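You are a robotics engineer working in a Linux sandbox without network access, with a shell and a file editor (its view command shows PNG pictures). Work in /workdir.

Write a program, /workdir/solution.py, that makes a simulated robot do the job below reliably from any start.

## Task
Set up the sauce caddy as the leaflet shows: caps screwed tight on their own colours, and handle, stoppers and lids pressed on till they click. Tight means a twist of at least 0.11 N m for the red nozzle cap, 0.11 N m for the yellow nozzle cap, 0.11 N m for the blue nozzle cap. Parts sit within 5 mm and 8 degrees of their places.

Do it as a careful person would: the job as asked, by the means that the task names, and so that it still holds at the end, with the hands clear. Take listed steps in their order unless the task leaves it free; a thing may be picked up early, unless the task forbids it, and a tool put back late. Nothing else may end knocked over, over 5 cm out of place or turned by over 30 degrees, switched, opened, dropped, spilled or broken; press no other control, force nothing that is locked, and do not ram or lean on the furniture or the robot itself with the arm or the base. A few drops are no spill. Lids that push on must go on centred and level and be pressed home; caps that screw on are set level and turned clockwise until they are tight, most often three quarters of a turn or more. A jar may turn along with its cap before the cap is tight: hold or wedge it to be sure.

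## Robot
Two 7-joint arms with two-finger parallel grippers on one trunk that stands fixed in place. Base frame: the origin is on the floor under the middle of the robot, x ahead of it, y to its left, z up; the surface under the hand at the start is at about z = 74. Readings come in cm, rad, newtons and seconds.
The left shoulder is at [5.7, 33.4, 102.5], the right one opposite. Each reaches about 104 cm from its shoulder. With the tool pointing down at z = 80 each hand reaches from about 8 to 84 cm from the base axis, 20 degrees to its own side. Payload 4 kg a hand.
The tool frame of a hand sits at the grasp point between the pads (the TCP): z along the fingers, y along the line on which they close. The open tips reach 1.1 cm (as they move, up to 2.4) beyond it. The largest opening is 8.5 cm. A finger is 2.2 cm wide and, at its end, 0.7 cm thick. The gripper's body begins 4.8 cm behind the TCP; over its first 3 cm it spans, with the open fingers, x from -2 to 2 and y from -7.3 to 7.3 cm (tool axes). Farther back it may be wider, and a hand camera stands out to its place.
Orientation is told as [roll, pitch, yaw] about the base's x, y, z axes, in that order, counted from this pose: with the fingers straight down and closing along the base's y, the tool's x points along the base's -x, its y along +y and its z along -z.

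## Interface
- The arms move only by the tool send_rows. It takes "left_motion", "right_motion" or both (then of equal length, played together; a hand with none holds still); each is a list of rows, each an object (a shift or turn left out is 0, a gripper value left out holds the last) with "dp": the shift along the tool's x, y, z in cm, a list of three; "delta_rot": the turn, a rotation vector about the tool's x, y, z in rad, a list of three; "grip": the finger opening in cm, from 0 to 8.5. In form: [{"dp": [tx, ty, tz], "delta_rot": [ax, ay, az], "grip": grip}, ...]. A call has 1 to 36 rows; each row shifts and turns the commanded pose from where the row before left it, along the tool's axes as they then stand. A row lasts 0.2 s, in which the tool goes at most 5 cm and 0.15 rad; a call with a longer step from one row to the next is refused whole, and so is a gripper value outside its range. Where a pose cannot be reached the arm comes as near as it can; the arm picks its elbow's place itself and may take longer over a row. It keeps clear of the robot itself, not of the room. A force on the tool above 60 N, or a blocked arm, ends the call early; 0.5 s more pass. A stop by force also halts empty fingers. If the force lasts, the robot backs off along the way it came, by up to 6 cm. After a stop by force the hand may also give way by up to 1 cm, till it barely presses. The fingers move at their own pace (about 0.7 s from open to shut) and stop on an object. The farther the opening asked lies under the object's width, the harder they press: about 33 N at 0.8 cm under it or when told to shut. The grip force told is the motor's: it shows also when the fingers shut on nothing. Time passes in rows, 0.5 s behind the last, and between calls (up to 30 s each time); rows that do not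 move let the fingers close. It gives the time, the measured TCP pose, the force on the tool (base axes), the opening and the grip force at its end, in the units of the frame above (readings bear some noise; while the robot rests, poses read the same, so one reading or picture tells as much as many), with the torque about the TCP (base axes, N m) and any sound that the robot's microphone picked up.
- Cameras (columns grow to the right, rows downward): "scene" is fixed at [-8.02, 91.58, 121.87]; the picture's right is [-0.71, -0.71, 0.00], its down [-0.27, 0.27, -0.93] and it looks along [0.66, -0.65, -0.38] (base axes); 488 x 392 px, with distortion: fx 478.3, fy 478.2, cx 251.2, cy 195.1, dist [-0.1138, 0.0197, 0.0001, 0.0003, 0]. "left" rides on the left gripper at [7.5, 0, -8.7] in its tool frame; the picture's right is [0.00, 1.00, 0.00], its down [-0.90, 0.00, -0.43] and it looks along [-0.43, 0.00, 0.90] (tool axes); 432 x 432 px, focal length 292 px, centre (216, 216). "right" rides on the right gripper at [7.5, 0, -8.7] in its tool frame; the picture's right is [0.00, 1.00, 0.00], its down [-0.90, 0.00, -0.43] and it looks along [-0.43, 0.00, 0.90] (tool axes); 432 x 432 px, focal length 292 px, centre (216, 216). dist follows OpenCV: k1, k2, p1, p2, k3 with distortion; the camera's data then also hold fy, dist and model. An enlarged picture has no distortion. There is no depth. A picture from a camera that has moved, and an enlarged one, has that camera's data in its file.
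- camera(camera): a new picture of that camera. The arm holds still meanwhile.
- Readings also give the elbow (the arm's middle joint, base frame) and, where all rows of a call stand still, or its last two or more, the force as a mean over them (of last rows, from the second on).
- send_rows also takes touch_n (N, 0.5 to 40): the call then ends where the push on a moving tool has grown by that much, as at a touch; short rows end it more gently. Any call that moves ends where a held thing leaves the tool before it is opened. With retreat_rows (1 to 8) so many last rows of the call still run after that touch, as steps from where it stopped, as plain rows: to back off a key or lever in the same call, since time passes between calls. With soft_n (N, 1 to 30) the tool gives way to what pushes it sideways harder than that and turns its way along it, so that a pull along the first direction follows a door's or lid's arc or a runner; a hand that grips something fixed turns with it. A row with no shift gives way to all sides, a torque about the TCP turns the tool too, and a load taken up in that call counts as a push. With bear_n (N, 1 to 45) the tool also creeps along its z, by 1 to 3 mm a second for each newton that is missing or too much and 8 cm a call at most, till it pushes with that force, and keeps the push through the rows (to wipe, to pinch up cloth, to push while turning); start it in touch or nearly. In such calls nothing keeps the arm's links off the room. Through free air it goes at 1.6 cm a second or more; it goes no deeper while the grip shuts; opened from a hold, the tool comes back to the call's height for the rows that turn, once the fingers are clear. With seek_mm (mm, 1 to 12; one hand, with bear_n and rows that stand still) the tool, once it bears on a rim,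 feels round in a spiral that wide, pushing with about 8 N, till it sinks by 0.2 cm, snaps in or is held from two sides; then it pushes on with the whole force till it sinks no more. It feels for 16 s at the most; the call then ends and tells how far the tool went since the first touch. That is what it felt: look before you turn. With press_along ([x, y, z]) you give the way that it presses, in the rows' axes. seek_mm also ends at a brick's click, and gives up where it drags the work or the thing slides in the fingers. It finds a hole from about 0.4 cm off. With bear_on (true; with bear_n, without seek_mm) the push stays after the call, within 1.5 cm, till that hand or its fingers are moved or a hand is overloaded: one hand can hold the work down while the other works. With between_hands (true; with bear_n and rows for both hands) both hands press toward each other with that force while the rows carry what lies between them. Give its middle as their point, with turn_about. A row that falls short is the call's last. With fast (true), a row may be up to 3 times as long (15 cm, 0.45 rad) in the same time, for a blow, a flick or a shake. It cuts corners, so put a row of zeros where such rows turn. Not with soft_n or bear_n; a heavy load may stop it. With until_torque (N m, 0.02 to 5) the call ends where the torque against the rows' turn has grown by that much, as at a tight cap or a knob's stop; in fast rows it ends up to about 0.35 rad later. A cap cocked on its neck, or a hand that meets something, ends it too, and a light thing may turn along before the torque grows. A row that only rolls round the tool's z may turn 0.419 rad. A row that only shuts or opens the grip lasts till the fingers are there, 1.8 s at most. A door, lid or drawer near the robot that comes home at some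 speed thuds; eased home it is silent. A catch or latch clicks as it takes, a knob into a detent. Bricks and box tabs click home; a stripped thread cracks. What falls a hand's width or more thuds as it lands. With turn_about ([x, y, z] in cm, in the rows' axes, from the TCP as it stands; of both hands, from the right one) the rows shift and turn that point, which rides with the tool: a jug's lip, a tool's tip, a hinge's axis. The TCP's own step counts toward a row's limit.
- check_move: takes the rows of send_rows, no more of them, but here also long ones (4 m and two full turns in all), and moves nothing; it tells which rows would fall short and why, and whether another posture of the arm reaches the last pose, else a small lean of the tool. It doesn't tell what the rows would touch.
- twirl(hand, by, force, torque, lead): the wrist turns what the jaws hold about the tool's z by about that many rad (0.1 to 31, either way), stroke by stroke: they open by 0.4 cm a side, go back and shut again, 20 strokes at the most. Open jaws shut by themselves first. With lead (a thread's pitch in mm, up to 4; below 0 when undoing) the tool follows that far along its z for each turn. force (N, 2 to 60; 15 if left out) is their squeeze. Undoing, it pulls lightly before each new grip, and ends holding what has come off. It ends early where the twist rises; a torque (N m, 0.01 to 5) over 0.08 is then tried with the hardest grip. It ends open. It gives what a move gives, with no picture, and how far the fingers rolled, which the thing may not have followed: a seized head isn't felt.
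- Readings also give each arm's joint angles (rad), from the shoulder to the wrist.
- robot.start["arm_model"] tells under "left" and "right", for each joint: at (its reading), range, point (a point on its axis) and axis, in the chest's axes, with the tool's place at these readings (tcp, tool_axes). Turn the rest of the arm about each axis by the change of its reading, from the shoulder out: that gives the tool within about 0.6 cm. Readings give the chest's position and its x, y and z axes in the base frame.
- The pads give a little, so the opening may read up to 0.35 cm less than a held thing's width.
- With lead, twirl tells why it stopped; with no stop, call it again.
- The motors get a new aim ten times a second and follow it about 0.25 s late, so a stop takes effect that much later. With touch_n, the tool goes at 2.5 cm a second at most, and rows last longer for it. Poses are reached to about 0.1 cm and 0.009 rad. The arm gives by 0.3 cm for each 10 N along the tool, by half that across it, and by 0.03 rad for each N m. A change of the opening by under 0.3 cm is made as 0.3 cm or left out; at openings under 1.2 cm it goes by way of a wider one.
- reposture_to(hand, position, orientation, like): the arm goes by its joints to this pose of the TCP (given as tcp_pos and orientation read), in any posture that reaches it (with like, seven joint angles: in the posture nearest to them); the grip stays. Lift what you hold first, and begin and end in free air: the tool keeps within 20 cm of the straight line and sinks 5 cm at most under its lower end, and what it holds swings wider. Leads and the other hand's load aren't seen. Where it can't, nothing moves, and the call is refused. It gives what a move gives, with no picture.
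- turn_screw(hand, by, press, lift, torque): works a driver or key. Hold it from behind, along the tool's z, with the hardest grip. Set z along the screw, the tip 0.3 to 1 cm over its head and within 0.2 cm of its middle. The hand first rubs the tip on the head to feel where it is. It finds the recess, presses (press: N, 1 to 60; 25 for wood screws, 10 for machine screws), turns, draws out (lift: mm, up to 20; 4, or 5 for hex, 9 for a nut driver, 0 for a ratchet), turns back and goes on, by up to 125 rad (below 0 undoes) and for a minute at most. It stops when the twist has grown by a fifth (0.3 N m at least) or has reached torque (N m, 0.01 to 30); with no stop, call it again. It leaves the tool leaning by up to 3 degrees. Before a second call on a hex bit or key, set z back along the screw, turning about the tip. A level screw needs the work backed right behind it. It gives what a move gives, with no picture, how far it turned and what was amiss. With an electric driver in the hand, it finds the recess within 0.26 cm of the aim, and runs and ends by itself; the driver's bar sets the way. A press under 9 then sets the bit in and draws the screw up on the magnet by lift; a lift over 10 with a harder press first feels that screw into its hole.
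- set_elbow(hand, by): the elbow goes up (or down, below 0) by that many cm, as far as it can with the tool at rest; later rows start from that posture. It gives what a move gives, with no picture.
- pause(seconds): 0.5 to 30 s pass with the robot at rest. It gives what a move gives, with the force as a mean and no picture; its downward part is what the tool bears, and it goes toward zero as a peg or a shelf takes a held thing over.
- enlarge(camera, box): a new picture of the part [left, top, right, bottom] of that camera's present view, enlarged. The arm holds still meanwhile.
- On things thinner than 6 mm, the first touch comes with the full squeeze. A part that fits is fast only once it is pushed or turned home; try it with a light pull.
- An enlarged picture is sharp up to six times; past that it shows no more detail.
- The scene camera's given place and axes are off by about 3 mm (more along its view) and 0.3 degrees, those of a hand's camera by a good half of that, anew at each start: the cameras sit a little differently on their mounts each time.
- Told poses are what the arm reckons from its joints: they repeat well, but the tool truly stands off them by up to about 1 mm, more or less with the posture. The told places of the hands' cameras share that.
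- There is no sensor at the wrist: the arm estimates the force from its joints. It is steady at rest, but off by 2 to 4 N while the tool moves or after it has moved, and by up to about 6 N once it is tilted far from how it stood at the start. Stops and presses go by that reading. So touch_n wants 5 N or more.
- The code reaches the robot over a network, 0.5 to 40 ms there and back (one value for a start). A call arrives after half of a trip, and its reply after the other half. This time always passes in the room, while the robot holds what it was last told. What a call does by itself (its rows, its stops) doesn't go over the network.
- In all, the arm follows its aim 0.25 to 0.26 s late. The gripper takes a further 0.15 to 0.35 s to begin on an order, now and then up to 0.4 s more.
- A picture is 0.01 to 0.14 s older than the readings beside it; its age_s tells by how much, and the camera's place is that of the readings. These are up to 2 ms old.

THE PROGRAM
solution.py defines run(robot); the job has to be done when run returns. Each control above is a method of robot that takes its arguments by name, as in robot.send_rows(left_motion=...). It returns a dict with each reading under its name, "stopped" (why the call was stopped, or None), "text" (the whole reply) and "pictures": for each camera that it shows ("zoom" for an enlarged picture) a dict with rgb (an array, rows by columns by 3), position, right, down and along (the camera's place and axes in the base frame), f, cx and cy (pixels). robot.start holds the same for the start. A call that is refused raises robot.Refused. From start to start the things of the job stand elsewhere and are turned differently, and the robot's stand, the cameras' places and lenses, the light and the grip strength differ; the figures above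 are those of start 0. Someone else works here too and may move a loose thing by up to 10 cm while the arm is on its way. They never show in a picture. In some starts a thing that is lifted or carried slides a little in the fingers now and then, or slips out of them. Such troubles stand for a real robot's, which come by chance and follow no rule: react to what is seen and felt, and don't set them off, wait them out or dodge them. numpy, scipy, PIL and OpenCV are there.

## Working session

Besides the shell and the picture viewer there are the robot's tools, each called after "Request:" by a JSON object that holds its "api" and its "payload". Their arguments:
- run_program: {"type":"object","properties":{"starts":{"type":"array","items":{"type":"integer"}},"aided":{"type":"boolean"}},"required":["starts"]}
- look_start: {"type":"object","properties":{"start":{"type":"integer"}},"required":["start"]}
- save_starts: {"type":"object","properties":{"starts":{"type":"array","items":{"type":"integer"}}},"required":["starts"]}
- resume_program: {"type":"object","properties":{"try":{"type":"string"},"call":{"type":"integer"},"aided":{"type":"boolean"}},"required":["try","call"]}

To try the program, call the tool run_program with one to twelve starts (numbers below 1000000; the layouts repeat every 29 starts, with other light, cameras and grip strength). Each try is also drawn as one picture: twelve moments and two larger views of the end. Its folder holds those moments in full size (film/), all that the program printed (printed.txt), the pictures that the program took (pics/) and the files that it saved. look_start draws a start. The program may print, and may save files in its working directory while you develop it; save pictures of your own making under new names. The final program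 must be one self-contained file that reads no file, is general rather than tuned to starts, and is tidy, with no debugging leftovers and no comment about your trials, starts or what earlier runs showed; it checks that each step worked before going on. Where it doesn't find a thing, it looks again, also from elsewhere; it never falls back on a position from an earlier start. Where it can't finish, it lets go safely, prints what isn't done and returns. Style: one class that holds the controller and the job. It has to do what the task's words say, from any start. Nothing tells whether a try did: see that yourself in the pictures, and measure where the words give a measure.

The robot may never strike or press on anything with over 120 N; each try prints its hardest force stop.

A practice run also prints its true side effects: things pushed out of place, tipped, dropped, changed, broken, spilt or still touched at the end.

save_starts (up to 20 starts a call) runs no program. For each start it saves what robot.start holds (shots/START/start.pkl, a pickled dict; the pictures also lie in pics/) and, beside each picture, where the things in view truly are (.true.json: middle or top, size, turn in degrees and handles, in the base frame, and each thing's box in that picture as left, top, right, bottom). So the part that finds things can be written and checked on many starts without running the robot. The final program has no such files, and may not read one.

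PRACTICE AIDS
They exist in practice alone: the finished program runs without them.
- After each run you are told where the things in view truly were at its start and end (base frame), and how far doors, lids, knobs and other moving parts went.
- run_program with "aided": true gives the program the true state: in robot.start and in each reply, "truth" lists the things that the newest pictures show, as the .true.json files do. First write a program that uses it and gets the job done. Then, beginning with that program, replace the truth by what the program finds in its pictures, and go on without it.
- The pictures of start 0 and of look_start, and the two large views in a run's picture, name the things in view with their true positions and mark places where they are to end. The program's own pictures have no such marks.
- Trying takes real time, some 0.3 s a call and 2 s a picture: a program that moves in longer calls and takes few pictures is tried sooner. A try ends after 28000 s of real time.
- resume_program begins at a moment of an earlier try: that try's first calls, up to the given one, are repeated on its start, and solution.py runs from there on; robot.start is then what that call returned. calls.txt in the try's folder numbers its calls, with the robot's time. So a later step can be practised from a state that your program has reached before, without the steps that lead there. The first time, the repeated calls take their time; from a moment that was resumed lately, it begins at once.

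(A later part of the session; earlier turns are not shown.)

```bash
cd /workdir/dev && cat arm.py plan.py
```

```text
    # ------------------------------------------------------------ moving

    def tcp(self, hand):
        axes = Rotation.from_euler("xyz", self.state[f"{hand}_orientation"]).as_matrix() * (-1, 1, -1)
        return pose(self.state[f"{hand}_tcp_pos"], axes)

    def call(self, control, **arguments):
        """Runs one of the robot's controls and keeps track of the readings and of what the hands hold."""
        reply = getattr(self.robot, control)(**arguments)
        self.state.update(reply)
        self.snaps += "snap" in reply["text"]
        for hand, load in self.held.items():
            if load:
                self.update(load.part, self.tcp(hand) @ load.local)
                if self.opening(hand) < load.width * 0.5 or f"({hand} hand): the held thing left" in reply["text"]:
                    self.held[hand] = None
                    self.update(load.part, self.settled(load.part, load.part.T))
                    raise RuntimeError(f"the {load.part.name} slipped out of the hand")
        return reply

    def send(self, hand, moves, **options):
        """Plays the rows and returns the reason if they were stopped."""
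        for first in range(0, len(moves), 36):
            reply = self.call("send_rows", **{f"{hand}_motion": moves[first:first + 36]}, **options)
            if "out of reach" in reply["text"]:
                raise RuntimeError(f"the {hand} arm fell short of a pose")
            if reply["stopped"]:
                return reply["stopped"]
        return None

    def reachable(self, hand, path):
        kept = path[:-1][::len(path) // 30 + 1] + path[-1:]
        return "every row is in reach" in self.robot.check_move(**{f"{hand}_motion": rows(kept)})["text"]

    def glide(self, hand, *poses, pace=4.0, **options):
        """Moves straight through the poses, at this pace in cm a row. Returns the reason if it was stopped."""
        path = [self.tcp(hand)] + [within_reach(hand, T) for T in steps([self.tcp(hand), *poses], pace, 0.035 * pace)[1:]]
        path = steps(path, 4.9, 0.148)
        if not self.reachable(hand, path):
            raise RuntimeError(f"a pose is out of the {hand} arm's reach")
        return self.send(hand, rows(path) + [{}], **options)

    def align(self, hand, T):
        """Corrects the last bit of the way to a pose close by."""
        for _ in range(3):
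            error = offset(T, self.tcp(hand))
            if norm(error[:3]) < 0.08 and norm(error[3:]) < 0.012:
                break
            if self.send(hand, rows(steps([self.tcp(hand), T], 1, 0.05)) + [{}]):
                raise RuntimeError(f"the {hand} hand met something")

    def grip(self, hand, opening):
        self.send(hand, [{"grip": float(np.clip(opening, 0, 8.5))}])

    def body(self, opening, part=None, local=None):
        """Balls in the tool's frame that cover the hand and the part, if any, that it holds in the local pose."""
        balls = gripper(round(min(opening, 8.5), 1)).balls
        return np.vstack([balls, np.pad(apply(local, self.skin_of(part)), ((0, 0), (0, 1)))]) if part else balls

    def obstacles(self, *excluded):
        return self.fixtures + self.others(*excluded)

    def gaps(self, balls, T, obstacles):
        """The room between the balls and the table, the board and each obstacle near them."""
        points, radii = apply(T, balls[:, :3]), balls[:, 3]
        found = [(points[:, 2] - radii).min() - TABLE, 3.0]
        for i, (shape, place) in enumerate([(self.board.shape, self.board.T), *obstacles]):
            if place is not None:
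                corners = apply(place, shape.corners)
                near = ((points > corners.min(0) - 3) & (points < corners.max(0) + 3)).all(1)
                if near.any():
                    found.append((distance(shape, place, points[near]) - radii[near]).min())
                    found[1] = found.pop() if i == 0 else found[1]
        return np.array(found)

    def room(self, hand):
        """The balls that cover the hand and its load, and a function that tells the least room round them at a pose."""
        load = self.held[hand]
        balls = self.body(self.opening(hand), *((load.part, load.local) if load else ()))
        obstacles = self.obstacles(*self.stack(load.part) if load else ()) + [self.solid_of(OTHER[hand])]
        return balls, lambda T: self.gaps(balls, T, obstacles).min()

    def routes(self, hand, goal):
        """The ways to the goal that keep clear of things: straight if it is near, else up, across and down."""
        start, (balls, room) = self.tcp(hand), self.room(hand)
        first, last = (min(room(T), 1.2) - 0.15 for T in (start, goal))

        def clear(poses, needed):
            return all(room(within_reach(hand, T)) > needed for T in steps(poses, 1.5, 0.1))

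        def above(T, extra):
            lowest = (apply(T, balls[:, :3])[:, 2] - balls[:, 3]).min()
            return within_reach(hand, raised(T, max(CRUISE + extra - lowest, 0)))

        step = offset(goal, start)
        if norm(step[:2]) < 8 and norm(step[3:]) < 0.8 and clear([start, goal], min(first, last)):
            yield [start, goal]
        joints = posture(hand, goal)
        roll = 0 if joints is None else SIDE[hand] * (joints[6] - self.state[f"{hand}_joint angles"][6])
        for way in (0, 1):
            for extra, detour in ((0, 0), (5, 0), (0, 14), (11, 0), (8, 24)):
                a, b = above(start, extra), above(goal, extra)
                across = twisting(a, b, sorted(twists(a, b), key=lambda twist: abs(twist - roll))[way])
                across = steps(across, 5, 0.3)
                for t, T in zip(np.linspace(0, np.pi, len(across)), across):
                    T[:2, 3] += unit((HUB * (1, SIDE[hand], 1) - T[:3, 3])[:2]) * detour * np.sin(t)
                if clear(across, 1.0) and clear([start, a], first) and clear([b, goal], last):
                    yield [start, *across, goal]

    def travel(self, hand, goal, opening=None):
        """Brings the hand to the goal through free air, with the other arm out of the way."""
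        if opening is not None and abs(opening - self.opening(hand)) > 0.3:
            self.grip(hand, opening)
        if not self.follow(hand, goal):
            self.barred.append((hand, goal))
            self.reposture(hand, goal)
            if not self.follow(hand, goal):
                raise RuntimeError(f"the {hand} hand finds no way to its goal")
            self.barred.pop()
        joints, now = posture(hand, goal), self.state[f"{hand}_joint angles"]
        if joints is not None and np.cos(joints[1]) > np.cos(now[1]) + 0.07:
            self.call("set_elbow", hand=hand, by=min(UPPER_ARM * (np.cos(joints[1]) - np.cos(now[1])), 40))

    def follow(self, hand, goal):
        """Takes the first route that the arm can follow. Tells whether there was one."""
        for route in self.routes(hand, goal):
            path = steps([route[0]] + [within_reach(hand, T) for T in steps(route, 4.5, 0.135)[1:]], 4.9, 0.148)
            if self.reachable(hand, path):
                self.parked[hand] = False
                if self.send(hand, rows(path) + [{}]):
                    raise RuntimeError(f"the {hand} hand met something on its way")
                return True
        return False

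    def reposture(self, hand, like):
        """Goes to free air and there takes up a posture that suits the given pose."""
        hub = HUB * (1, SIDE[hand], 1)
        if not self.follow(hand, pose(hub, self.tcp(hand)[:3, :3])):
            self.follow(hand, within_reach(hand, raised(self.tcp(hand), hub[2] - self.tcp(hand)[2, 3])))
        self.assume(hand, pose(hub, like[:3, :3]))

    def assume(self, hand, T):
        joints = posture(hand, T)
        self.call("reposture_to", hand=hand, position=T[:3, 3].tolist(), **{} if joints is None else {"like": joints.tolist()},
                  orientation=Rotation.from_matrix(T[:3, :3] * (-1, 1, -1)).as_euler("xyz").tolist())

    def park(self, hand):
        if not self.parked[hand]:
            rest = downward((30, 54 * SIDE[hand], 108), 1.6 * SIDE[hand])
            self.travel(hand, rest)
            if np.abs(posture(hand, rest) - self.state[f"{hand}_joint angles"]).max() > 0.4:
                self.assume(hand, rest)
            self.parked[hand] = True

    def use(self, hand):
        """Gets the other arm out of the way, unless it holds something."""
        if not self.held[OTHER[hand]]:
            self.park(OTHER[hand])

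    # ------------------------------------------------------------ planning

    def hidden_share(self, tool, opening, points, others):
        """The share of the points that the hand's camera would not see from this pose."""
        view = Record(T=tool @ MOUNT, f=292, centre=216, size=432, hands=[(gripper(round(min(opening, 8.5), 1)), tool)])
        return 1 - in_sight(view, points, others).mean()

    def crowding(self, balls, T, obstacles):
        gaps = self.gaps(balls, T, obstacles)
        return np.inf if gaps.min() < 0.1 else 3 * (np.maximum(1 - gaps[2:], 0) ** 2).sum()

    def cheapest(self, options, extra, limit):
        """The best of the options (cost, tool) once its extra cost is added, if it stays under the limit."""
        best = limit, None
        for cost, tool in sorted(options, key=lambda option: option[0]):
            if cost < best[0]:
                best = min(best, (cost + extra(tool), tool), key=lambda option: option[0])
        return best if best[1] is not None else (np.inf, None)

    def pose_cost(self, hand, tool, rise):
        """What the pose costs in strain and tilt, where the hand must be able to rise from it."""
        cost = strain(hand, tool)
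        if cost < np.inf:
            cost = max(cost, strain(hand, raised(tool, rise)))
            cost += 8 * sum(side == hand and norm(offset(T, tool) / (12, 12, 12, 0.5, 0.5, 0.5)) < 1 for side, T in self.barred)
        return cost + 2 * np.arccos(np.clip(-tool[2, 2], -1, 1)) ** 2 + self.whim * self.random.random()

    def spares(self, part):
        """How much wider than the part the fingers may open round it, the best first."""
        return (0.8,) if part.mounted or distance(self.tray.shape, self.tray.T, [middle_of(part)])[0] < 2 else (1.7, 0.8)

    def best_pick(self, hand, part, T, tools, opening, limit=np.inf, giver=()):
        """The cost and the pose of the best of the tool's poses at which to take or press the part at T."""
        carried, options = self.stack(part), []
        balls, points = self.body(opening), apply(T, part.skin[::len(part.skin) // 40 + 1])
        obstacles = [*self.obstacles(*carried), *giver]
        for tool in tools:
            lean = offset(within_reach(hand, raised(tool, 2.5)), tool) * (0, 0, 0, 1, 1, 1)
            lean *= not is_round(part) and opening > 0
            if norm(lean) < (0.25 if is_shallow(part, inverse(tool) @ T) else 0.06) and tool[2, 2] < 0.05:
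                tool = backed(nudged(backed(tool, -tip_reach(0)), lean), tip_reach(0))
                options.append((self.pose_cost(hand, tool, 1) + 60 * lean @ lean, tool))

        def extra(tool):
            cost = self.crowding(balls, tool, obstacles)
            if cost < np.inf:
                ready = self.standoff(hand, tool)
                cost += self.crowding(balls, ready, obstacles)
                cost += 2 * self.hidden_share(ready, opening, points, self.others(*carried)) ** 2
            return cost

        return self.cheapest(options, extra, limit)

    def standoff(self, hand, tool):
        return within_reach(hand, backed(tool, STANDOFF))

    def best_place(self, hand, part, goal, local, width, limit=np.inf):
        """The cost and the tool's pose for putting the part, held in the local pose, at the goal."""
        carried, rise = self.stack(part), rise_from(part, goal)
        obstacles = self.obstacles(*carried)
        balls, loaded = self.body(width + 0.8), self.body(width, part, local)
        tools = [goal @ spin @ inverse(local) for spin in spins(is_round(part))]

        def extra(tool):
            cost = self.crowding(balls, tool, obstacles)
            if cost < np.inf:
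                hover, ready = raised(tool, rise), self.ready_above(hand, tool, loaded, rise, obstacles)
                cost += np.inf if ready is None else 4 * norm(offset(ready, tool)[3:]) ** 2
                cost += self.crowding(balls, self.standoff(hand, tool), obstacles)
                cost += 2 * self.hidden_share(hover, width, apply(hover @ local, top_of(part)), self.others(*carried)) ** 2
                if is_seat(goal):
                    others = self.others(part.base, *carried) + [(part.shape, hover @ local)]
                    cost += 2 * self.hidden_share(hover, width, apply(part.base.T, top_of(part.base)), others) ** 2
            return cost

        return self.cheapest([(self.pose_cost(hand, tool, rise), tool) for tool in tools], extra, limit)

    def ready_above(self, hand, tool, balls, rise, obstacles):
        """The lowest pose over the tool's pose at which the hand and its load have good room all round."""
        for height in np.arange(rise + 1.3, 20, 1.5):
            ready = within_reach(hand, raised(tool, height))
            room = self.gaps(balls, ready, obstacles).min()
            if not 0 < room < 1:
                return ready if room > 0 else None
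        return None

    def moves(self, part, source, hands, limit, giver=()):
        """The ways of taking the part at the source, as long as they cost less than limit()."""
        holds = part.holds
        for cap in self.stack(part)[1:2]:
            holds = [(width, low + norm(cap.T[:3, 3] - part.T[:3, 3]), bite) for width, low, bite in cap.holds] + SIDE_HOLDS
        for way, hand in product(grasps(part, holds), hands):
            cost = way.cost + 0.1 * self.parked[hand] + (way.lever * np.sin(tilt_of(source)) / 2.2) ** 2
            for rank, spare in enumerate(self.spares(part)):
                if cost + 2 * rank + 2 * (tilt_of(source) - way.tilt) ** 2 < limit():
                    tools = [source @ spin @ way.tool for spin in spins(is_round(part))]
                    taking, tool = self.best_pick(hand, part, source, tools, way.width + spare, limit() - cost, giver)
                    if tool is not None:
                        yield Record(hand=hand, width=way.width, opening=way.width + spare, tilt=way.tilt, tool=tool,
                                     local=inverse(way.tool), cost=cost + 2 * rank + taking)
                        break

    def best_move(self, part, source, stops=(), limit=25.0, hands=SIDE, giver=()):
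        """The cheapest way of taking the part, in one grasp, from the source to its seat or to a stop; or None.

        Each stop is a pose with the cost of getting on from there.
        """
        best, goals = None, [(part.base.T @ part.seat, 0), *stops]
        for move in self.moves(part, source, hands, lambda: limit, giver):
            for goal, onward in goals:
                if move.cost + onward + 2 * (tilt_of(goal) - move.tilt) ** 2 < limit:
                    cost, _ = self.best_place(move.hand, part, goal, move.local, move.width, limit - move.cost - onward)
                    if move.cost + cost + onward < limit:
                        limit = move.cost + cost + onward
                        best = Record(**{**vars(move), "goal": goal, "cost": limit})
        return best

    def best_handover(self, part, source, limit):
        """The cheapest way of taking the part at the source for the other hand to seat it, or None."""
        for move in sorted(self.moves(part, source, SIDE, lambda: limit - STOP_COST), key=lambda move: move.cost):
            offered = meeting(move.hand, move.local[:3, 2])
            cost = move.cost + STOP_COST + strain(move.hand, offered)
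            if move.tilt > 1 and cost < limit:
                giver = [(gripper(round(move.width, 1)).whole, offered)]
                onward = self.best_move(part, offered @ move.local, (), limit - cost, [OTHER[move.hand]], giver)
                if onward:
                    return Record(**{**vars(move), "goal": None, "cost": cost + onward.cost})
        return None

    def best_way(self, part, source, stops, limit):
        """The cheapest move or, for a part that has fallen over, handover; or None."""
        best = self.best_move(part, source, stops, limit)
        if tilt_of(source) > 0.5 and not is_tiny(part):
            best = self.best_handover(part, source, best.cost if best else limit) or best
        return best

    def best_press(self, part):
        """The hand and the pose in which its shut tips touch the middle of the part's top."""
        best, top = Record(cost=np.inf), part.T @ pose(Z * part.shape.corners[:, 2].max())
        for tilt, hand in product(TILTS[:7], SIDE):
            tool = pose(axes=turn(Y * tilt) * (-1, 1, -1)) @ pose((1.1 * np.sign(tilt), 0, -tip_reach(0)))
            cost, tool = self.best_pick(hand, part, part.T, [top @ spin @ tool for spin in spins()], 0, best.cost)
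            if cost + 0.5 * self.parked[hand] + abs(tilt) < best.cost:
                best = Record(hand=hand, tool=tool, cost=cost + 0.5 * self.parked[hand] + abs(tilt))
        if best.cost == np.inf:
            raise RuntimeError(f"no hand reaches the top of the {part.name}")
        return best

    def best_stroke(self, cap):
        """The hand, the first pose and the angle of the best clockwise stroke on a cap in the caddy."""
        best, hold, obstacles = Record(cost=np.inf), cap.holds[0], self.obstacles(cap, cap.base)
        for tilt, hand in product(TILTS[:7], SIDE):
            if 2 * tilt ** 2 < best.cost:
                balls, tools = self.body(hold[0] + 0.8), [cap.T @ spin @ grasp(cap, hold, tilt) for spin in spins()]
                costs = [self.pose_cost(hand, tool, 1) for tool in tools]
                costs = [cost if cost > best.cost else cost + self.crowding(balls, tool, obstacles)
                         for cost, tool in zip(costs, tools)]
                for first, count in product(range(len(tools)), (3, 5, 7, 10)):
                    cost = max(costs[first - i] for i in range(count + 1)) + 6 / count + 0.5 * self.parked[hand]
                    if cost < best.cost:
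                        best = Record(hand=hand, tool=tools[first], arc=count * 2 * np.pi / len(tools), cost=cost)
        if best.cost == np.inf:
            raise RuntimeError(f"there is no room to turn the {cap.name}")
        return best

    def free_spots(self, part):
        """Upright poses on the board with room round them, the handiest first."""
        spots = apply(self.board.T, box(np.arange(-12, 6, 2), np.arange(-36, 37, 3), (BOARD - TABLE,)))
        others = self.obstacles(*self.stack(part))
        room = np.min([distance(shape, T, spots + Z * z) for shape, T in others for z in (0.5, 6)], axis=0)
        worth = np.minimum(room, 9) - 0.15 * np.abs(spots[:, 1] - self.tray.T[1, 3] / 2) - 0.1 * np.abs(spots[:, 0] - 52)
        chosen = []
        for i in np.argsort(-worth):
            if room[i] > part.shape.corners[:, :2].max() + 2 and all(norm(spots[i] - other) > 7 for other in chosen):
                chosen.append(spots[i])
        return [pose(spot, self.board.T[:3, :3]) for spot in chosen]

    def lying_spots(self, part):
        """Poses in which the part would lie on the board with room round it."""
        poses = [resting(part.shape, turn(Z * side * np.pi / 2) @ turn(Y * np.pi / 2), *spot[:2, 3], BOARD)
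                 for spot in self.free_spots(part) for side in (1, -1)]
        others, points = self.obstacles(*self.stack(part)), self.skin_of(part)
        return [T for T in poses if all(distance(*other, apply(T, points)).min() > 1 for other in others)]

    def next_move(self, part):
        """The move that seats the part, or one that readies it for that: by a handover or by way of free spots."""
        best, stops = self.best_way(part, part.T, (), 9 + 2 * tilt_of(part.T)), []
        for layer in (self.free_spots(part)[:4], self.lying_spots(part)[:6] if tilt_of(part.T) > 0.5 else []):
            limit = best.cost if best else 25
            if limit > 2 + STOP_COST + tilt_of(part.T):
                moves = [self.best_way(part, spot, stops, min(limit - STOP_COST, 12)) for spot in layer]
                stops += [(spot, move.cost + STOP_COST) for spot, move in zip(layer, moves) if move]
                best = self.best_move(part, part.T, stops, limit) or best
        if best is None:
            raise RuntimeError(f"no grasp takes the {part.name} to its place")
        return best
```

```bash
cd /workdir/dev && cat see.py
```

```text
    # ------------------------------------------------------------ seeing

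    def view_of(self, hand, picture):
        u, _, vt = np.linalg.svd(np.c_[picture["right"], picture["down"], picture["along"]])
        told = pose(picture["position"], u @ vt)
        return Record(hand=hand, told=told, T=told @ nudged(np.eye(4), self.mount_error[hand]), f=picture["f"],
                      centre=np.array([picture["cx"], picture["cy"]]) - 0.5, size=picture["rgb"].shape[1::-1],
                      hands=[(gripper(round(self.opening(hand), 1)), told @ inverse(MOUNT)), self.solid_of(OTHER[hand])],
                      image=(picture["rgb"] / self.white).astype(np.float32))

    def look(self, hand):
        picture = self.robot.camera(camera=hand)["pictures"][hand]
        self.white = white_of(picture["rgb"])
        return self.view_of(hand, picture)

    def clearest(self, item, T, views, count):
        """The views that show the most of the item, were it at T."""
        points, others = apply(T, item.skin[::len(item.skin) // 40 + 1]), self.others(*self.stack(item))
        shares = [in_sight(view, points, others).mean() for view in views]
        worth = [share * view.f / norm(view.T[:3, 3] - T[:3, 3]) for share, view in zip(shares, views)]
        return [views[i] for i in np.argsort(worth)[::-1][:count] if shares[i] > 0.25]

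    def edges(self, item, T, views, reach):
        """The edges that the views show of the item and of what is fixed on it, were it at T."""
        pieces = [(item.shape, T)] + [(each.shape, T @ inverse(item.T) @ each.T) for each in self.stack(item)[1:]]
        others = self.others(*self.stack(item))
        return [find_edges(view, *pieces[i], reach, others + pieces[:i] + pieces[i + 1:])
                for view in views for i in range(1 if item is self.tray else len(pieces))]

    def fit(self, item, T, views, doubt, reaches, frame=None):
        """Moves the pose T till the item's outline lies on the pictures' edges.

        The doubt holds the likely error of T along and about the frame's axes.
        """
        frame = pose(apply(T, item.shape.middle)) if frame is None else frame
        local, change, stiffness = inverse(frame) @ T, np.zeros(6), np.asarray(doubt, float) ** -2
        for reach in reaches:
            matrix, pull = np.diag(stiffness), -stiffness * change
            for edges in self.edges(item, T, views, reach):
                slope = slopes(edges, frame)
                matrix, pull = matrix + slope.T * edges.weight @ slope, pull + slope.T * edges.weight @ edges.shift
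            change = change + np.linalg.solve(matrix, pull)
            T = frame @ nudged(np.eye(4), change) @ local
        return T

    def match(self, item, T, views):
        """The share of the item's visible outline that the pictures confirm at T; nan if too little is in sight."""
        found = self.edges(item, T, views, 0.2)
        say = sum(edges.say.sum() for edges in found)
        return sum(edges.say @ edges.confirmed for edges in found) / say if say > 6 else np.nan

    def calibrate(self, views):
        """Adjusts the cameras' mounts together with the poses of the things found."""
        items = self.known(self.leaflet)
        near = [self.clearest(item, item.T, views, 8) for item in items]
        for reach in (0.4, 0.3, 0.2, 0.2):
            stiffness = np.concatenate([(0.2, 0.2, 0.2, 0.005, 0.005, 0.005)] * 2
                                       + [rest_doubt(item.T, 1) for item in items]) ** -2
            matrix, pull = np.diag(stiffness), np.zeros(len(stiffness))
            pull[:12] = -stiffness[:12] * np.concatenate(list(self.mount_error.values()))
            for i, item in enumerate(items):
                for view in near[i]:
                    edges = find_edges(view, item.shape, item.T, reach, self.others(item))
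                    slope = np.c_[-slopes(edges, view.T), slopes(edges, pose(middle_of(item)))]
                    at = np.r_[np.arange(6) + 6 * list(SIDE).index(view.hand), np.arange(6) + 6 * i + 12]
                    matrix[np.ix_(at, at)] += slope.T * edges.weight @ slope
                    pull[at] += slope.T * edges.weight @ edges.shift
            changes = np.linalg.solve(matrix, pull).reshape(-1, 6)
            for hand, change in zip(SIDE, changes):
                self.mount_error[hand] = self.mount_error[hand] + change
            for view in views:
                view.T = view.told @ nudged(np.eye(4), self.mount_error[view.hand])
            for item, change in zip(items, changes[2:]):
                frame = pose(middle_of(item))
                item.T = self.settled(item, nudged(frame, change) @ inverse(frame) @ item.T)

    # ------------------------------------------------------------ finding

    def beyond_board(self, point):
        return -10 if self.board.T is None else (np.abs(apply(inverse(self.board.T), point)[:2]) - BOARD_SIZE).max()

    def over_table(self, points):
        local = np.zeros(points.shape) if self.board.T is None else apply(inverse(self.board.T), points)
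        return ((local[..., :2] > WORK_AREA[0]) & (local[..., :2] < WORK_AREA[1])).all(-1)

    def settled(self, item, T):
        """The pose near T in which the item would be at rest on the board or the table."""
        shape, axes, middle = item.shape, T[:3, :3], apply(T, item.shape.middle)
        sides = [Z, -Z, unit(axes[2] * (1, 1, 0))] if is_round(item) else [Z, X, -X]
        levelling = min((swing(axes @ side, Z) for side in sides), key=norm)
        beyond = self.beyond_board(middle)
        leaning = norm(levelling) > (0.12 if -1 < beyond < shape.bound and axes[2, 2] > 0.8 else 0.3)
        if not leaning:
            axes = turn(levelling) @ axes
        if is_round(item):
            axes = turn(Z * np.arctan2(axes[1, 2], axes[0, 2])) @ turn(Y * tilt_of(axes))
        return resting(shape, axes, *middle[:2], TABLE if beyond > (-1 if leaning else 0.4) else BOARD)

    def evidence(self, item, view):
        """Which pixels look like the item, and which ones no other thing accounts for."""
        colours, image = set(item.shape.colours) - {"white"}, view.image
        if "steel" in colours:
            grey = cv2.GaussianBlur(image.mean(2), None, 1)
            like = ramp(np.hypot(*np.gradient(grey)), 0.008, 0.03) * likeness(image, "steel")
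        else:
            like = np.max([likeness(image, colour) for colour in colours], axis=0)
        alike = [(other.shape, other.T) for other in self.known(*self.stack(item)) if other is self.leaflet
                 or {"steel", "black", "brown"} & colours or colours & set(other.shape.colours)]
        free = cv2.resize(self.over_table(table_seen(view)).astype(np.float32), view.size)
        for shape, T in alike + view.hands:
            for piece in shape.pieces:
                corners = apply(T, piece)
                corners = corners[(corners - view.T[:3, 3]) @ view.T[:3, 2] > 1]
                if len(corners) > 2:
                    cv2.fillConvexPoly(free, cv2.convexHull(project(view, corners).astype(np.int32)), 0)
        free = cv2.erode(free, np.ones((5, 5)))
        size = 0.2 * np.median(np.ptp(item.shape.corners, axis=0)) * view.f / (view.T[2, 3] - BOARD)
        return cv2.GaussianBlur(like.astype(np.float32) * free, None, size) * free, free

    def likely_spots(self, views, maps, height, count):
        """The points at this height where the views agree best that there is something."""
        grid = np.stack(np.meshgrid(np.arange(10, 105, 0.5), np.arange(-80, 85, 0.5), height), -1)[:, :, 0]
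        total, seen = np.zeros((2, *grid.shape[:2]))
        for view, (like, free) in zip(views, maps):
            at = project(view, grid).astype(np.float32)
            total += cv2.remap(like, at, None, cv2.INTER_LINEAR)
            seen += cv2.remap(free, at, None, cv2.INTER_LINEAR)
        score = total / (seen + 0.7) * self.over_table(grid)
        peaks = (score == cv2.dilate(score, np.ones((9, 9)))) & (score > max(0.2 * score.max(), 0.02))
        return grid[peaks][np.argsort(-score[peaks])[:count]]

    def edge_lean(self, item, spot):
        """How the item would stand, were it at this spot and half on the board's edge; nothing if it is not near."""
        if not is_round(item) or is_tiny(item) or not -1 < self.beyond_board(spot) < item.shape.bound:
            return []
        outward = unit(np.array([self.beyond_board(spot + way) - self.beyond_board(spot - way) for way in (X, Y, Z)]))
        return [turn(0.29 * np.cross(Z, outward))]

    def attitudes(self, item):
        """The ways in which the item may rest, in groups, the usual one first."""
        facing = np.eye(3) if self.board.T is None else self.board.T[:3, :3]
        yield [facing @ turn(Z * yaw) for yaw in ([0] if is_round(item) else np.linspace(-0.45, 0.45, 9))]
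        for tilt in (np.pi / 2, np.pi * is_round(item), 0.8, 2.15) if item.holds else ():
            yield [turn(Z * yaw) @ turn(Y * tilt) for yaw in np.arange(1 if tilt == np.pi else 20) * np.pi / 10]

    def guesses(self, item, views, maps, group):
        """The few likeliest poses of the item in a group of attitudes, each with the views that show it best."""
        shape, others, found = item.shape, self.others(*self.stack(item)), []
        shifts = box(*[np.arange(-2, 2.1, 0.4) * max(shape.bound / 5, 1)] * 2, (0,))
        height = apply(resting(shape, group[0], 0, 0, BOARD - 0.3), shape.middle)[2]
        for spot in self.likely_spots(views, maps, height, 10 if is_dull(item) else 5):
            near = self.clearest(item, resting(shape, group[0], *spot[:2], BOARD), views, 4)
            for axes in group + (self.edge_lean(item, spot) if group[0][2, 2] > 0.9 else []) if len(near) > 1 else []:
                T = self.settled(item, resting(shape, axes, *spot[:2], BOARD))
                totals, counts = zip(*(rough_match(view, shape, T, shifts, others) for view in near))
                scores = sum(totals) / (sum(counts) + 15)
                found.append((scores.max(), nudged(T, np.r_[shifts[scores.argmax()], 0, 0, 0]), near))
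        return [guess[1:] for guess in sorted(found, key=lambda guess: -guess[0])[:4]]

    def is_borne(self, item, T):
        """Whether the item at T would touch something without sinking into anything."""
        gaps = self.gaps(np.pad(item.skin, ((0, 0), (0, 1))), T, self.others(*self.stack(item)))
        return -0.5 < gaps.min() < (0.5 if is_round(item) else 2)

    def seek(self, item, views, least=0.55, upset=False):
        """Searches the views for the item, wherever and however it lies. Returns its pose or None.

        An item that may have been upset need not lie flat: it may be propped on something.
        """
        maps, found = [self.evidence(item, view) for view in views], [(least, None)]
        wide = np.array([1, 0.8, 0.6]) * max(item.shape.bound / 5, 1)
        for rank, group in enumerate(self.attitudes(item)):
            for T, near in self.guesses(item, views, maps, group):
                T = self.fit(item, T, near, (1, 1, 0.3, 0.1, 0.1, 0.2), (*wide[1:], 0.5, 0.3))
                near = self.clearest(item, T, views, 6)
                if upset:
                    propped = self.fit(item, T, near, (2, 2, 2, 0.5, 0.5, 0.5), (*wide.repeat(3), 0.4, 0.3, 0.2, 0.2))
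                    sunk = min(self.gaps(np.pad(item.skin, ((0, 0), (0, 1))), propped, ()).min(), 0)
                    handicap = 0.04 * min(rank, 1) + 0.03 + 0.07 * is_round(item) + (sunk < -0.5)
                    found.append((self.match(item, propped, near) - handicap, raised(propped, -sunk)))
                for reaches in ((0.4, 0.3), (0.2, 0.2)):
                    T = self.settled(item, T)
                    T = self.fit(item, T, near, rest_doubt(T, 1), reaches)
                T = self.settled(item, T)
                found.append((self.match(item, T, near) - 0.04 * rank, T))
            found = [pair for pair in found if pair[1] is None or pair[0] > least and self.is_borne(item, pair[1])]
            quality, T = max(found, key=lambda pair: pair[0])
            if quality > 0.6 + 0.45 / item.shape.bound or rank > 1 and not upset:
                break
        item.quality = quality
        return T

    def check_ends(self, part):
        """Takes a close look at an end of the part, and turns its pose over if that is not the end it should be."""
        middle, options = middle_of(part), []
        for hand, spin in product(SIDE, spins()[::2]):
            tool = within_reach(hand, pose(middle) @ spin @ downward((-12, 0, 19), 0))
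            facing = part.T[:3, 2] @ unit((tool @ MOUNT)[:3, 3] - middle)
            hidden = self.hidden_share(tool, 8.5, apply(part.T, part.skin), self.others(part))
            options.append((self.pose_cost(hand, tool, 0) + 0.5 * self.parked[hand] + 9 * (hidden - abs(facing)), hand, tool))
        _, hand, tool = min(options, key=lambda option: option[0])
        self.use(hand)
        self.travel(hand, tool, 8.5)
        view = self.look(hand)
        if not self.refit(part, view):
            raise RuntimeError(f"the {part.name} has left its place")
        corner = np.clip(project(view, middle_of(part)) - 36, 0, np.array(view.size) - 72).astype(int)
        view = self.view_of(hand, self.robot.enlarge(camera=hand, box=np.r_[corner, corner + 72].tolist())["pictures"]["zoom"])
        if shows_hole(view, part) == (part.T[:3, 2] @ (view.T[:3, 3] - middle) > 0):
            part.T = part.T @ turned_over(part)

    def find_board(self, views):
        T = raised(self.tray.T, TABLE - self.tray.T[2, 3])
        self.board.T = self.fit(self.board, T, views, (3, 3, 0.002, 0.0001, 0.0001, 0.05), (3, 2.5, 2, 1.5, 1, 0.6, 0.4))

    def find_leaflet(self, views):
        """Finds the leaflet behind the board by its drawing of the caddy from above."""
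        drawing, found = thing("drawing", slab(0.1, 10.1, 7, "teal")), []
        for x, y, yaw in product((17, 21, 25), np.arange(-30, 11, 4), (-0.12, 0.12)):
            T = self.board.T @ pose((x, y, 1.45), turn(Z * yaw) @ turn(Y * np.pi / 6))
            near = self.clearest(drawing, T, views, 4)
            T = self.fit(drawing, T, near, (3, 3, 0.05, 0.002, 0.002, 0.15), (3, 3, 2, 1.5, 1, 0.6, 0.4))
            found.append((np.nan_to_num(self.match(drawing, T, near)), T))
        self.leaflet.quality, T = max(found, key=lambda pair: pair[0])
        self.leaflet.T = T @ pose((0.1, 10.5, -0.9))

    def find_parts(self, views, least):
        """Seeks the parts that are missing, the large ones first."""
        for part in sorted(self.parts, key=lambda part: (is_dull(part), -part.shape.bound)):
            if part.T is None:
                part.T = self.seek(part, views, least)

    def view_over(self, hand, spot, bearing, height=105):
        """A view from above the spot, looking about that way."""
        self.use(hand)
        poses = [within_reach(hand, downward((*spot[:2], height), bearing + change))
                 for change in (0, 0.3, -0.3, 0.6, -0.6, 0.9, -0.9)]
        self.travel(hand, min(poses, key=lambda T: max(strain(hand, T), 1)), None if self.held[hand] else 8.5)
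        return self.look(hand)

    def overview(self, views, scatter):
        """Adds views of the whole board from many sides, starting where the tray is likely to be seen."""
        for hand, side in SIDE.items():
            for x, y, bearing in STATIONS + scatter * self.random.uniform(-1, 1, STATIONS.shape) * (5, 6, 0.5):
                middle = next(T for T in (self.board.T, self.tray.T, upright((55, 0, TABLE))) if T is not None)
                heading = np.arctan2(middle[1, 0], middle[0, 0])
                views.append(self.view_over(hand, apply(middle, (x, side * y, 0)), heading + side * bearing))
                if self.tray.T is None:
                    self.tray.T = self.seek(self.tray, views, 0.4)

    def survey(self):
        """Finds everything, looking again from elsewhere while something is missing."""
        views = [self.look(hand) for hand in SIDE]
        for scatter in (0, 1, 1.5):
            self.overview(views, scatter)
            self.tray.T = self.seek(self.tray, views, 0.4)
            if self.tray.T is None:
                continue
            self.calibrate(views)
            self.find_board(views)
            self.find_leaflet(views)
            for least in (0.55, 0.48):
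                self.find_parts(views, least)
                self.calibrate(views)
            self.find_board(views)
            if all(part.T is not None for part in self.parts):
                break
        if self.tray.T is None:
            raise RuntimeError("the tray is nowhere to be seen")
        self.fixtures = [(STAND, self.leaflet.T), (NEIGHBOURS, self.board.T)]
        self.fixtures += [(CLIPS[part.shape is HANDLE], part.T) for part in self.known(self.leaflet, self.tray)
                          if not is_round(part) and tilt_of(part.T) < 0.1]

    def best_fit(self, item, T, views, doubts, frame=None):
        """A fit close to T, or one farther off if that is clearly better, with its match."""
        close, far = (self.fit(item, T, views, doubt, reaches, frame) for doubt, reaches in zip(
            doubts, ((0.5, 0.35, 0.25, 0.2), (1.8, 1.4, 1, 0.7, 0.5, 0.3, 0.2))))
        fits = [(np.nan_to_num(self.match(item, fit, views), nan=0.5), fit) for fit in (close, far)]
        return fits[int(fits[1][0] > max(fits[0][0] + 0.15, 0.55))]

    def refit(self, item, *views):
        """Corrects the pose of a thing, and of what it is fixed to, from close views. Tells whether it is there."""
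        item = self.root(item)
        for hand, load in self.held.items():
            if load and load.part is item:
                self.refit_load(hand, *views)
                return True
        quality, T = self.best_fit(item, item.T, views, [rest_doubt(item.T, slack) for slack in (0.4, 2)])
        if quality > 0.4:
            self.update(item, T)
        return quality > 0.4

    def refit_load(self, hand, *views):
        """Corrects the pose of the part in the hand, which may have slid."""
        load, tcp = self.held[hand], self.tcp(hand)
        swivel, skew = 0.4 / load.part.shape.bound, 0.1 if is_shallow(load.part, load.grasped) else 0.005
        doubts = (0.15, 0.04, 0.1, skew, 0.02, 0.005), (0.5, 0.1, 0.8, skew + 0.015, swivel, 0.02)
        if by_edges(load.part, load.width):
            doubts = [(slack, slack, slack, 0.1, 0.1, 0.05) for slack in (0.2, 0.5)]
        quality, T = self.best_fit(load.part, tcp @ load.grasped, views, doubts, backed(tcp, -2))
        if quality > 0.4:
            load.local = inverse(tcp) @ T
            self.update(load.part, T)

    def look_round(self, item):
        """Views of the item's last known place from three sides."""
        busy = [hand for hand in SIDE if self.held[hand]]
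        hand = busy[0] if busy else "left" if item.T[1, 3] > 0 else "right"
        return [self.view_over(hand, middle_of(item) - turn(Z * bearing) @ X * 4, bearing, 105 + 5 * len(busy))
                for bearing in SIDE[hand] * np.array([0.4, 1.6, 2.8])]

    def identify(self, item, views):
        """Notes where the views show the item: loose somewhere or on its seat. Tells whether they show it."""
        T = self.seek(item, views, 0.65 if item.mounted else 0.55, bool(item.holds))
        if item.base is not None and item.base.T is not None:
            seat = item.T if item.mounted else item.base.T @ item.seat
            if T is None or tilt_of(T) < 0.1 and norm(T[:3, 3] - seat[:3, 3]) < 1.2:
                near = self.fit(item, seat, views, (0.2, 0.2, 0.2, 0.01, 0.01, 0.01), (0.4, 0.3, 0.2))
                if T is not None or self.match(item, near, views) > (0.4 if item.mounted else 0.65):
                    self.update(item, seat)
                    item.mounted = True
                    return True
        if T is not None:
            self.update(item, T)
            item.mounted = item.fast = False
        return T is not None

    def relocate(self, item, widely=False):
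        """Finds a thing again that may not be where it was, first round that place and then all over the board."""
        views = [] if item.T is None else self.look_round(item)
        for scatter in (None, 0, 1)[widely or not views:]:
            if scatter is not None:
                if any(self.held.values()):
                    break
                self.overview(views, scatter)
            near = self.clearest(self.tray, self.tray.T, views, 6)
            found = near and self.refit(self.tray, *near) and self.match(self.tray, self.tray.T, near) > 0.6
            found = found or self.identify(self.tray, views)
            if found if item is self.tray else self.identify(item, views):
                return
        raise RuntimeError(f"the {item.name} is nowhere to be seen")
```

```bash
cd /workdir/dev && cat job.py
```

```text
    # ------------------------------------------------------------ handling

    def reach_for(self, part, move, opening, short=0.0):
        """Brings the hand to the part, checking on the way. Returns the pose, or None if the part was elsewhere."""
        hand, planned = move.hand, part.T
        self.use(hand)
        self.travel(hand, self.standoff(hand, move.tool), opening)
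        view = self.look(hand)
        doubtful = [other for other in self.parts if other.T is not None and not other.mounted and other is not part
                    and not any(self.held.values()) and self.match(other, other.T, [view]) < 0.35]
        for each in [part, *doubtful]:
            if not self.refit(each, view):
                self.relocate(each)
                return None
        tool = spun_like(part, part.T, planned) @ inverse(planned) @ move.tool
        if self.glide(hand, backed(tool, STANDOFF - 2), backed(tool, short), pace=1, touch_n=10):
            raise RuntimeError(f"the fingers met something at the {part.name}")
        self.align(hand, backed(tool, short))
        return tool

    def close_on(self, hand, part, width):
        opening = self.opening(hand)
        self.grip(hand, 0)
        if not width - 0.45 < self.opening(hand) < width + 0.5:
            self.grip(hand, opening)
            raise RuntimeError(f"the fingers missed the {part.name}")
        local = inverse(self.tcp(hand)) @ part.T
        local = local if by_edges(part, width) else squeezed(part, local)
        return Record(part=part, width=width, source=part.T, grasped=local, local=local)

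    def pick(self, part, move):
        """Lifts the part or takes it from the other hand. Tells whether it was where the move was planned for."""
        hand, giver = move.hand, OTHER[move.hand]
        tool = self.reach_for(part, move, move.opening, -0.4 * by_edges(part, move.width))
        if tool is None:
            return False
        load = self.close_on(hand, part, move.width)
        if self.held[giver]:
            self.hand_over(giver, load)
            self.glide(giver, backed(self.tcp(giver), 10), pace=2)
            self.park(giver)
        else:
            self.held[hand], mounted, part.mounted = load, part.mounted, False
            lifted = raised(tool, max(rise_from(part, part.T), 2.5))
            if self.glide(hand, lifted, pace=1, touch_n=14) or self.tcp(hand)[2, 3] < lifted[2, 3] - 1:
                self.glide(hand, tool, pace=0.5, touch_n=8)
                self.held[hand], part.mounted = None, mounted
                self.update(part, load.source)
                self.grip(hand, move.width + 0.8)
                raise RuntimeError(f"the {part.name} is stuck")
        return True

    def hand_over(self, giver, load):
        """Leaves the load to the other hand, which has closed on it."""
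        given, self.held[giver] = self.held[giver], None
        self.held[OTHER[giver]], load.source = load, given.source
        self.grip(giver, given.width + 2.5)

    def take_over(self, hand, part):
        """Has this hand take the part that the other one holds out, and seat it."""
        move = self.best_move(part, part.T, hands=[hand], giver=[self.solid_of(OTHER[hand])])
        if move is None:
            raise RuntimeError(f"the {hand} hand cannot take the {part.name} over")
        self.pick(part, move)
        self.place(hand)

    def place(self, hand, goal=None):
        """Puts the part in the hand at the goal or, with none, on its seat, and lets go of it."""
        load = self.held[hand]
        part, seating = load.part, goal is None
        for _ in range(3):
            goal = part.base.T @ part.seat if seating else goal
            rise, (_, tool) = rise_from(part, goal), self.best_place(hand, part, goal, load.local, load.width)
            if tool is None:
                raise RuntimeError(f"the {part.name} cannot be put down as it is held")
            balls = self.body(load.width, part, load.local)
            self.travel(hand, self.ready_above(hand, tool, balls, rise, self.obstacles(*self.stack(part))))
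            view, before = self.look(hand), load.local
            self.refit_load(hand, view)
            if seating and not self.refit(part.base, view):
                self.relocate(self.tray)
            elif norm(offset(load.local, before)[3:]) < 0.1:
                break
        else:
            raise RuntimeError(f"the {part.name} and its place do not keep still")
        self.lower(hand, tool, None if seating else goal)
        self.release(hand, seating)

    def lower(self, hand, planned, spot):
        """Lowers the part in the hand, by sight and by touch, on to the spot or, with none, its seat."""
        load = self.held[hand]
        part = load.part
        slack = 1.3 if spot is not None or part.base is self.tray else 0.45

        def aim():
            goal = part.base.T @ part.seat if spot is None else spot
            return spun_like(part, goal, planned @ load.local) @ inverse(load.local), rise_from(part, goal)

        tool, rise = aim()
        path = [raised(tool, self.tcp(hand)[2, 3] - tool[2, 3]), raised(tool, rise)]
        for attempt in range(4):
            self.glide(hand, *path, pace=1, touch_n=8)
            if spot is None:
                view = self.look(hand)
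                self.refit_load(hand, view)
                self.refit(part.base, view)
            tool, rise = aim()
            self.align(hand, raised(tool, rise))
            self.glide(hand, raised(tool, -0.8), pace=0.5, touch_n=7)
            if self.tcp(hand)[2, 3] > tool[2, 3] + slack and attempt:
                self.bear(hand, 10, seek_mm=4)
                self.bear(hand, 2)
            if self.tcp(hand)[2, 3] < tool[2, 3] + slack:
                return
            path = [raised(self.tcp(hand), tool[2, 3] + rise - self.tcp(hand)[2, 3])]
        raise RuntimeError(f"the {part.name} does not go into its place")

    def bear(self, hand, force, **options):
        self.send(hand, [{}] * 5, bear_n=force, press_along=(-self.tcp(hand)[2, :3]).tolist(), **options)

    def release(self, hand, seating):
        """Opens the hand, draws it back and checks that the part stays as it was put."""
        load, self.held[hand] = self.held[hand], None
        part, T = load.part, load.part.T
        seat = spun_like(part, part.base.T @ part.seat, T)
        self.update(part, pose((*T[:2, 3], seat[2, 3]), seat[:3, :3]) if seating else self.settled(part, T))
        self.grip(hand, load.width + 0.8)
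        self.glide(hand, self.standoff(hand, self.tcp(hand)), pace=1.5)
        view = self.look(hand)
        if seating:
            self.refit(part.base, view)
            seat = spun_like(part, part.base.T @ part.seat, T)
        stayed = self.refit(part, view) and not (seating and norm(part.T[:2, 3] - seat[:2, 3]) > 0.7)
        if seating and (part.base is not self.tray or not is_round(part) or not stayed):
            self.update(part, seat)
        part.mounted = seating
        if not stayed:
            self.relocate(part)

    def bring(self, part):
        """Seats the part, by way of a free spot if it has to be stood up or handed on."""
        for _ in range(5):
            if part.mounted:
                break
            if is_tiny(part):
                self.check_ends(part)
            move, snaps = self.next_move(part), self.snaps
            if not self.pick(part, move):
                continue
            if move.goal is None:
                self.travel(move.hand, meeting(move.hand, move.local[:3, 2]))
                self.refit_load(move.hand, self.look(move.hand))
                self.take_over(OTHER[move.hand], part)
            else:
                self.place(move.hand, None if is_seat(move.goal) else move.goal)
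            part.fast = part.mounted and self.snaps > snaps
        if not part.mounted:
            raise RuntimeError(f"the {part.name} could not be brought to its place")

    def press(self, part):
        """Presses the part with shut fingers, harder and harder, till it clicks."""
        move = self.best_press(part)
        hand, snaps = move.hand, self.snaps
        tool = self.reach_for(part, move, 0, short=0.6)
        if tool is None:
            raise RuntimeError(f"the {part.name} has left its place")
        self.glide(hand, backed(tool, 0.1), raised(tool, -0.8), pace=0.5, touch_n=6)
        for force in (18, 30, 45):
            if self.snaps == snaps:
                self.bear(hand, force)
        if self.snaps == snaps:
            self.glide(hand, raised(self.tcp(hand), -0.6), pace=0.2)
        self.bear(hand, 2)
        self.glide(hand, raised(self.tcp(hand), 4), pace=1.5)
        part.fast = self.snaps > snaps
        if not part.fast:
            raise RuntimeError(f"the {part.name} did not click")

    def start_thread(self, cap):
        """Turns the cap, in short strokes, far enough for the bottle to hang by it."""
        move = self.best_stroke(cap)
        hand, opening = move.hand, cap.holds[0][0] + 0.8
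        tool = self.reach_for(cap, move, opening)
        if tool is None:
            raise RuntimeError(f"the {cap.name} has left its place")
        for _ in range(int(np.ceil(3.4 / move.arc))):
            self.close_on(hand, cap, cap.holds[0][0])
            axis, start = pose(cap.T[:3, 3]), self.tcp(hand)
            turned = [axis @ upright((0, 0, 0), -arc) @ inverse(axis) @ start
                      for arc in np.linspace(0, move.arc, int(move.arc / 0.145) + 2)]
            stroke, back = steps([start, *(raised(T, -0.7) for T in turned), turned[-1]], 0.8, 0.148), turned[::-1]
            if self.send(hand, rows(stroke) + [{}, {"grip": opening}] + rows(back) + [{}]):
                raise RuntimeError(f"the hand met something while turning the {cap.name}")
            sunk = LEAD * move.arc / (2 * np.pi)
            tool, cap.T = raised(tool, -sunk), raised(cap.T, -sunk)
            self.align(hand, tool)
        self.glide(hand, self.standoff(hand, tool), pace=2)

    def check_hanging(self, hand, cap):
        """Makes sure that the bottle has come up with the cap that the hand has lifted."""
        load, bottle, view = self.held[hand], cap.base, self.look(hand)
        found = [find_edges(view, bottle.shape, T, 0.3, self.others(bottle)) for T in (bottle.T, load.source)]
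        hanging, standing = (edges.say @ edges.confirmed / (edges.say.sum() + 2) for edges in found)
        if standing > hanging + 0.2:
            local = inverse(self.tcp(hand)) @ cap.T
            bottle.T, bottle.mounted, cap.mounted = load.source, True, False
            self.held[hand] = Record(part=cap, width=load.width, source=bottle.T @ cap.seat, grasped=local, local=local)
            raise RuntimeError(f"the {cap.name} has not caught its thread")

    def tighten(self, hand, cap):
        """Has the other hand take the bottle by its body while this one turns the cap tight."""
        helper, load, bottle = OTHER[hand], self.held[hand], cap.base
        side = grasp(bottle, SIDE_HOLDS[0], -np.pi / 2)
        station = meeting(helper) @ inverse(side)
        poses = [station @ spin @ inverse(load.local) for spin in spins()]
        self.travel(hand, min(poses, key=lambda T: strain(hand, T) + 0.1 * norm(offset(T, self.tcp(hand))[3:])))
        self.refit_load(hand, self.look(hand))
        self.reach_for(bottle, Record(hand=helper, tool=spun_like(bottle, bottle.T, station) @ side), 8.5)
        self.hand_over(hand, self.close_on(helper, bottle, SIDE_HOLDS[0][0]))
        level = grasp(cap, cap.holds[0], 0)
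        self.glide(hand, spun_like(cap, cap.T, self.tcp(hand) @ inverse(level)) @ level, pace=1)
        for _ in range(3):
            self.call("twirl", hand=hand, by=9, force=15, torque=0.25, lead=10 * LEAD)
            cap.fast = self.twist_test(hand) > TIGHT
            if cap.fast:
                break
        cap.T = bottle.T @ pose(Z * CAP_HOME)
        self.glide(hand, backed(self.tcp(hand), STANDOFF), pace=2)

    def twist_test(self, hand):
        """The twist that the other hand bears when this one turns the cap a little further."""
        holder = f"{OTHER[hand]}_torque"
        self.grip(hand, 3.5)
        rest, twist = self.call("pause", seconds=1)[holder][2], 0
        for _ in range(6):
            self.send(hand, [{"delta_rot": [0, 0, 0.04]}, {}])
            twist = rest - self.call("pause", seconds=0.5)[holder][2]
            if twist > TIGHT:
                break
        self.grip(hand, 5.8)
        return twist

    def screw(self, cap):
        bottle = cap.base
        self.start_thread(cap)
        move = self.best_move(bottle, bottle.T)
        if move is None or not self.pick(bottle, move):
            raise RuntimeError(f"the {bottle.name} cannot be lifted by its cap")
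        self.check_hanging(move.hand, cap)
        self.tighten(move.hand, cap)
        self.take_over(move.hand, bottle)
        if not cap.fast:
            raise RuntimeError(f"the {cap.name} does not get tight")

    # ------------------------------------------------------------ the job

    def install(self, part, setbacks):
        """Brings the part to its seat and fastens it. After a setback it first sees where things are."""
        for each in (part.base, part):
            if each is part or each is not self.tray and not each.mounted:
                if setbacks or each.T is None:
                    self.relocate(each, setbacks > 1)
                self.bring(each)
        if not is_done(part):
            getattr(self, part.fastening)(part)

    def put_down(self, hand, last_resort):
        """Gets rid of the part in the hand: back where it came from, on a free spot or by way of the other hand."""
        load = self.held[hand]
        part, spots = load.part, self.free_spots(load.part)[:4]
        lying = [resting(part.shape, turn(Y * np.pi / 2), *spot[:2, 3], BOARD) for spot in spots]
        lying += [T @ pose(axes=turn(X * k * np.pi / 4)) for T in lying for k in range(1, 8)]
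        for goal in [load.source, *spots] + [self.settled(part, T) for T in lying] * last_resort:
            if self.best_place(hand, part, goal, load.local, load.width)[1] is not None:
                return self.place(hand, None if is_seat(goal) else goal)
        self.take_over(OTHER[hand], part)

    def recover(self, last_resort=False):
        """Draws the empty hands clear and puts down what a hand holds."""
        for hand in SIDE:
            if not self.held[hand] and not self.parked[hand] and self.tcp(hand)[2, 3] < 100:
                self.grip(hand, self.opening(hand) + 0.6)
                self.glide(hand, backed(self.tcp(hand), 6), pace=1.5)
        for hand in SIDE:
            if self.held[hand]:
                self.use(hand)
                self.put_down(hand, last_resort)

    def attempt(self, action, *arguments):
        """Tells whether the action went through."""
        try:
            action(*arguments)
            return True
        except (RuntimeError, self.robot.Refused) as trouble:
            print(f"Setback: {trouble}.")
            return False

    def persist(self, part):
        for count in range(5):
            self.whim = 0.5 * count
            if self.attempt(self.install, part, count):
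                return
            if not any(self.attempt(self.recover, last_resort) for last_resort in (False, False, True)):
                raise RuntimeError("the hands cannot be freed")

    def inspect(self):
        """Looks the caddy over for parts that have come off again."""
        views = self.look_round(self.tray)
        self.refit(self.tray, *views)
        for part in self.parts:
            if is_done(part) and self.match(part, part.T, views) < 0.4:
                self.identify(part, views)

    def assemble(self):
        self.survey()
        for _ in range(2):
            for part in self.parts:
                if not is_done(part) and (part.base is self.tray or is_done(part.base)):
                    self.persist(part)
            self.attempt(self.inspect)
            if all(map(is_done, self.parts)):
                break

    def withdraw(self, hand):
        """Sets down what the hand still holds, by touch alone, and takes the hand away."""
        if self.held[hand]:
            spot = self.free_spots(self.held[hand].part)[0]
            self.travel(hand, pose((*spot[:2, 3], 100), self.tcp(hand)[:3, :3]))
            self.glide(hand, raised(self.tcp(hand), -25), pace=1, touch_n=8)
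            self.held[hand] = None
            self.grip(hand, self.opening(hand) + 1.5)
        self.park(hand)

    def run(self):
        self.attempt(self.assemble)
        for hand in SIDE:
            self.attempt(self.withdraw, hand)
        undone = [part.name for part in self.parts if not is_done(part)]
        print(f"Not done: {', '.join(undone)}." if undone else "The caddy is set up.")


def run(robot):
    SauceCaddy(robot).run()
```

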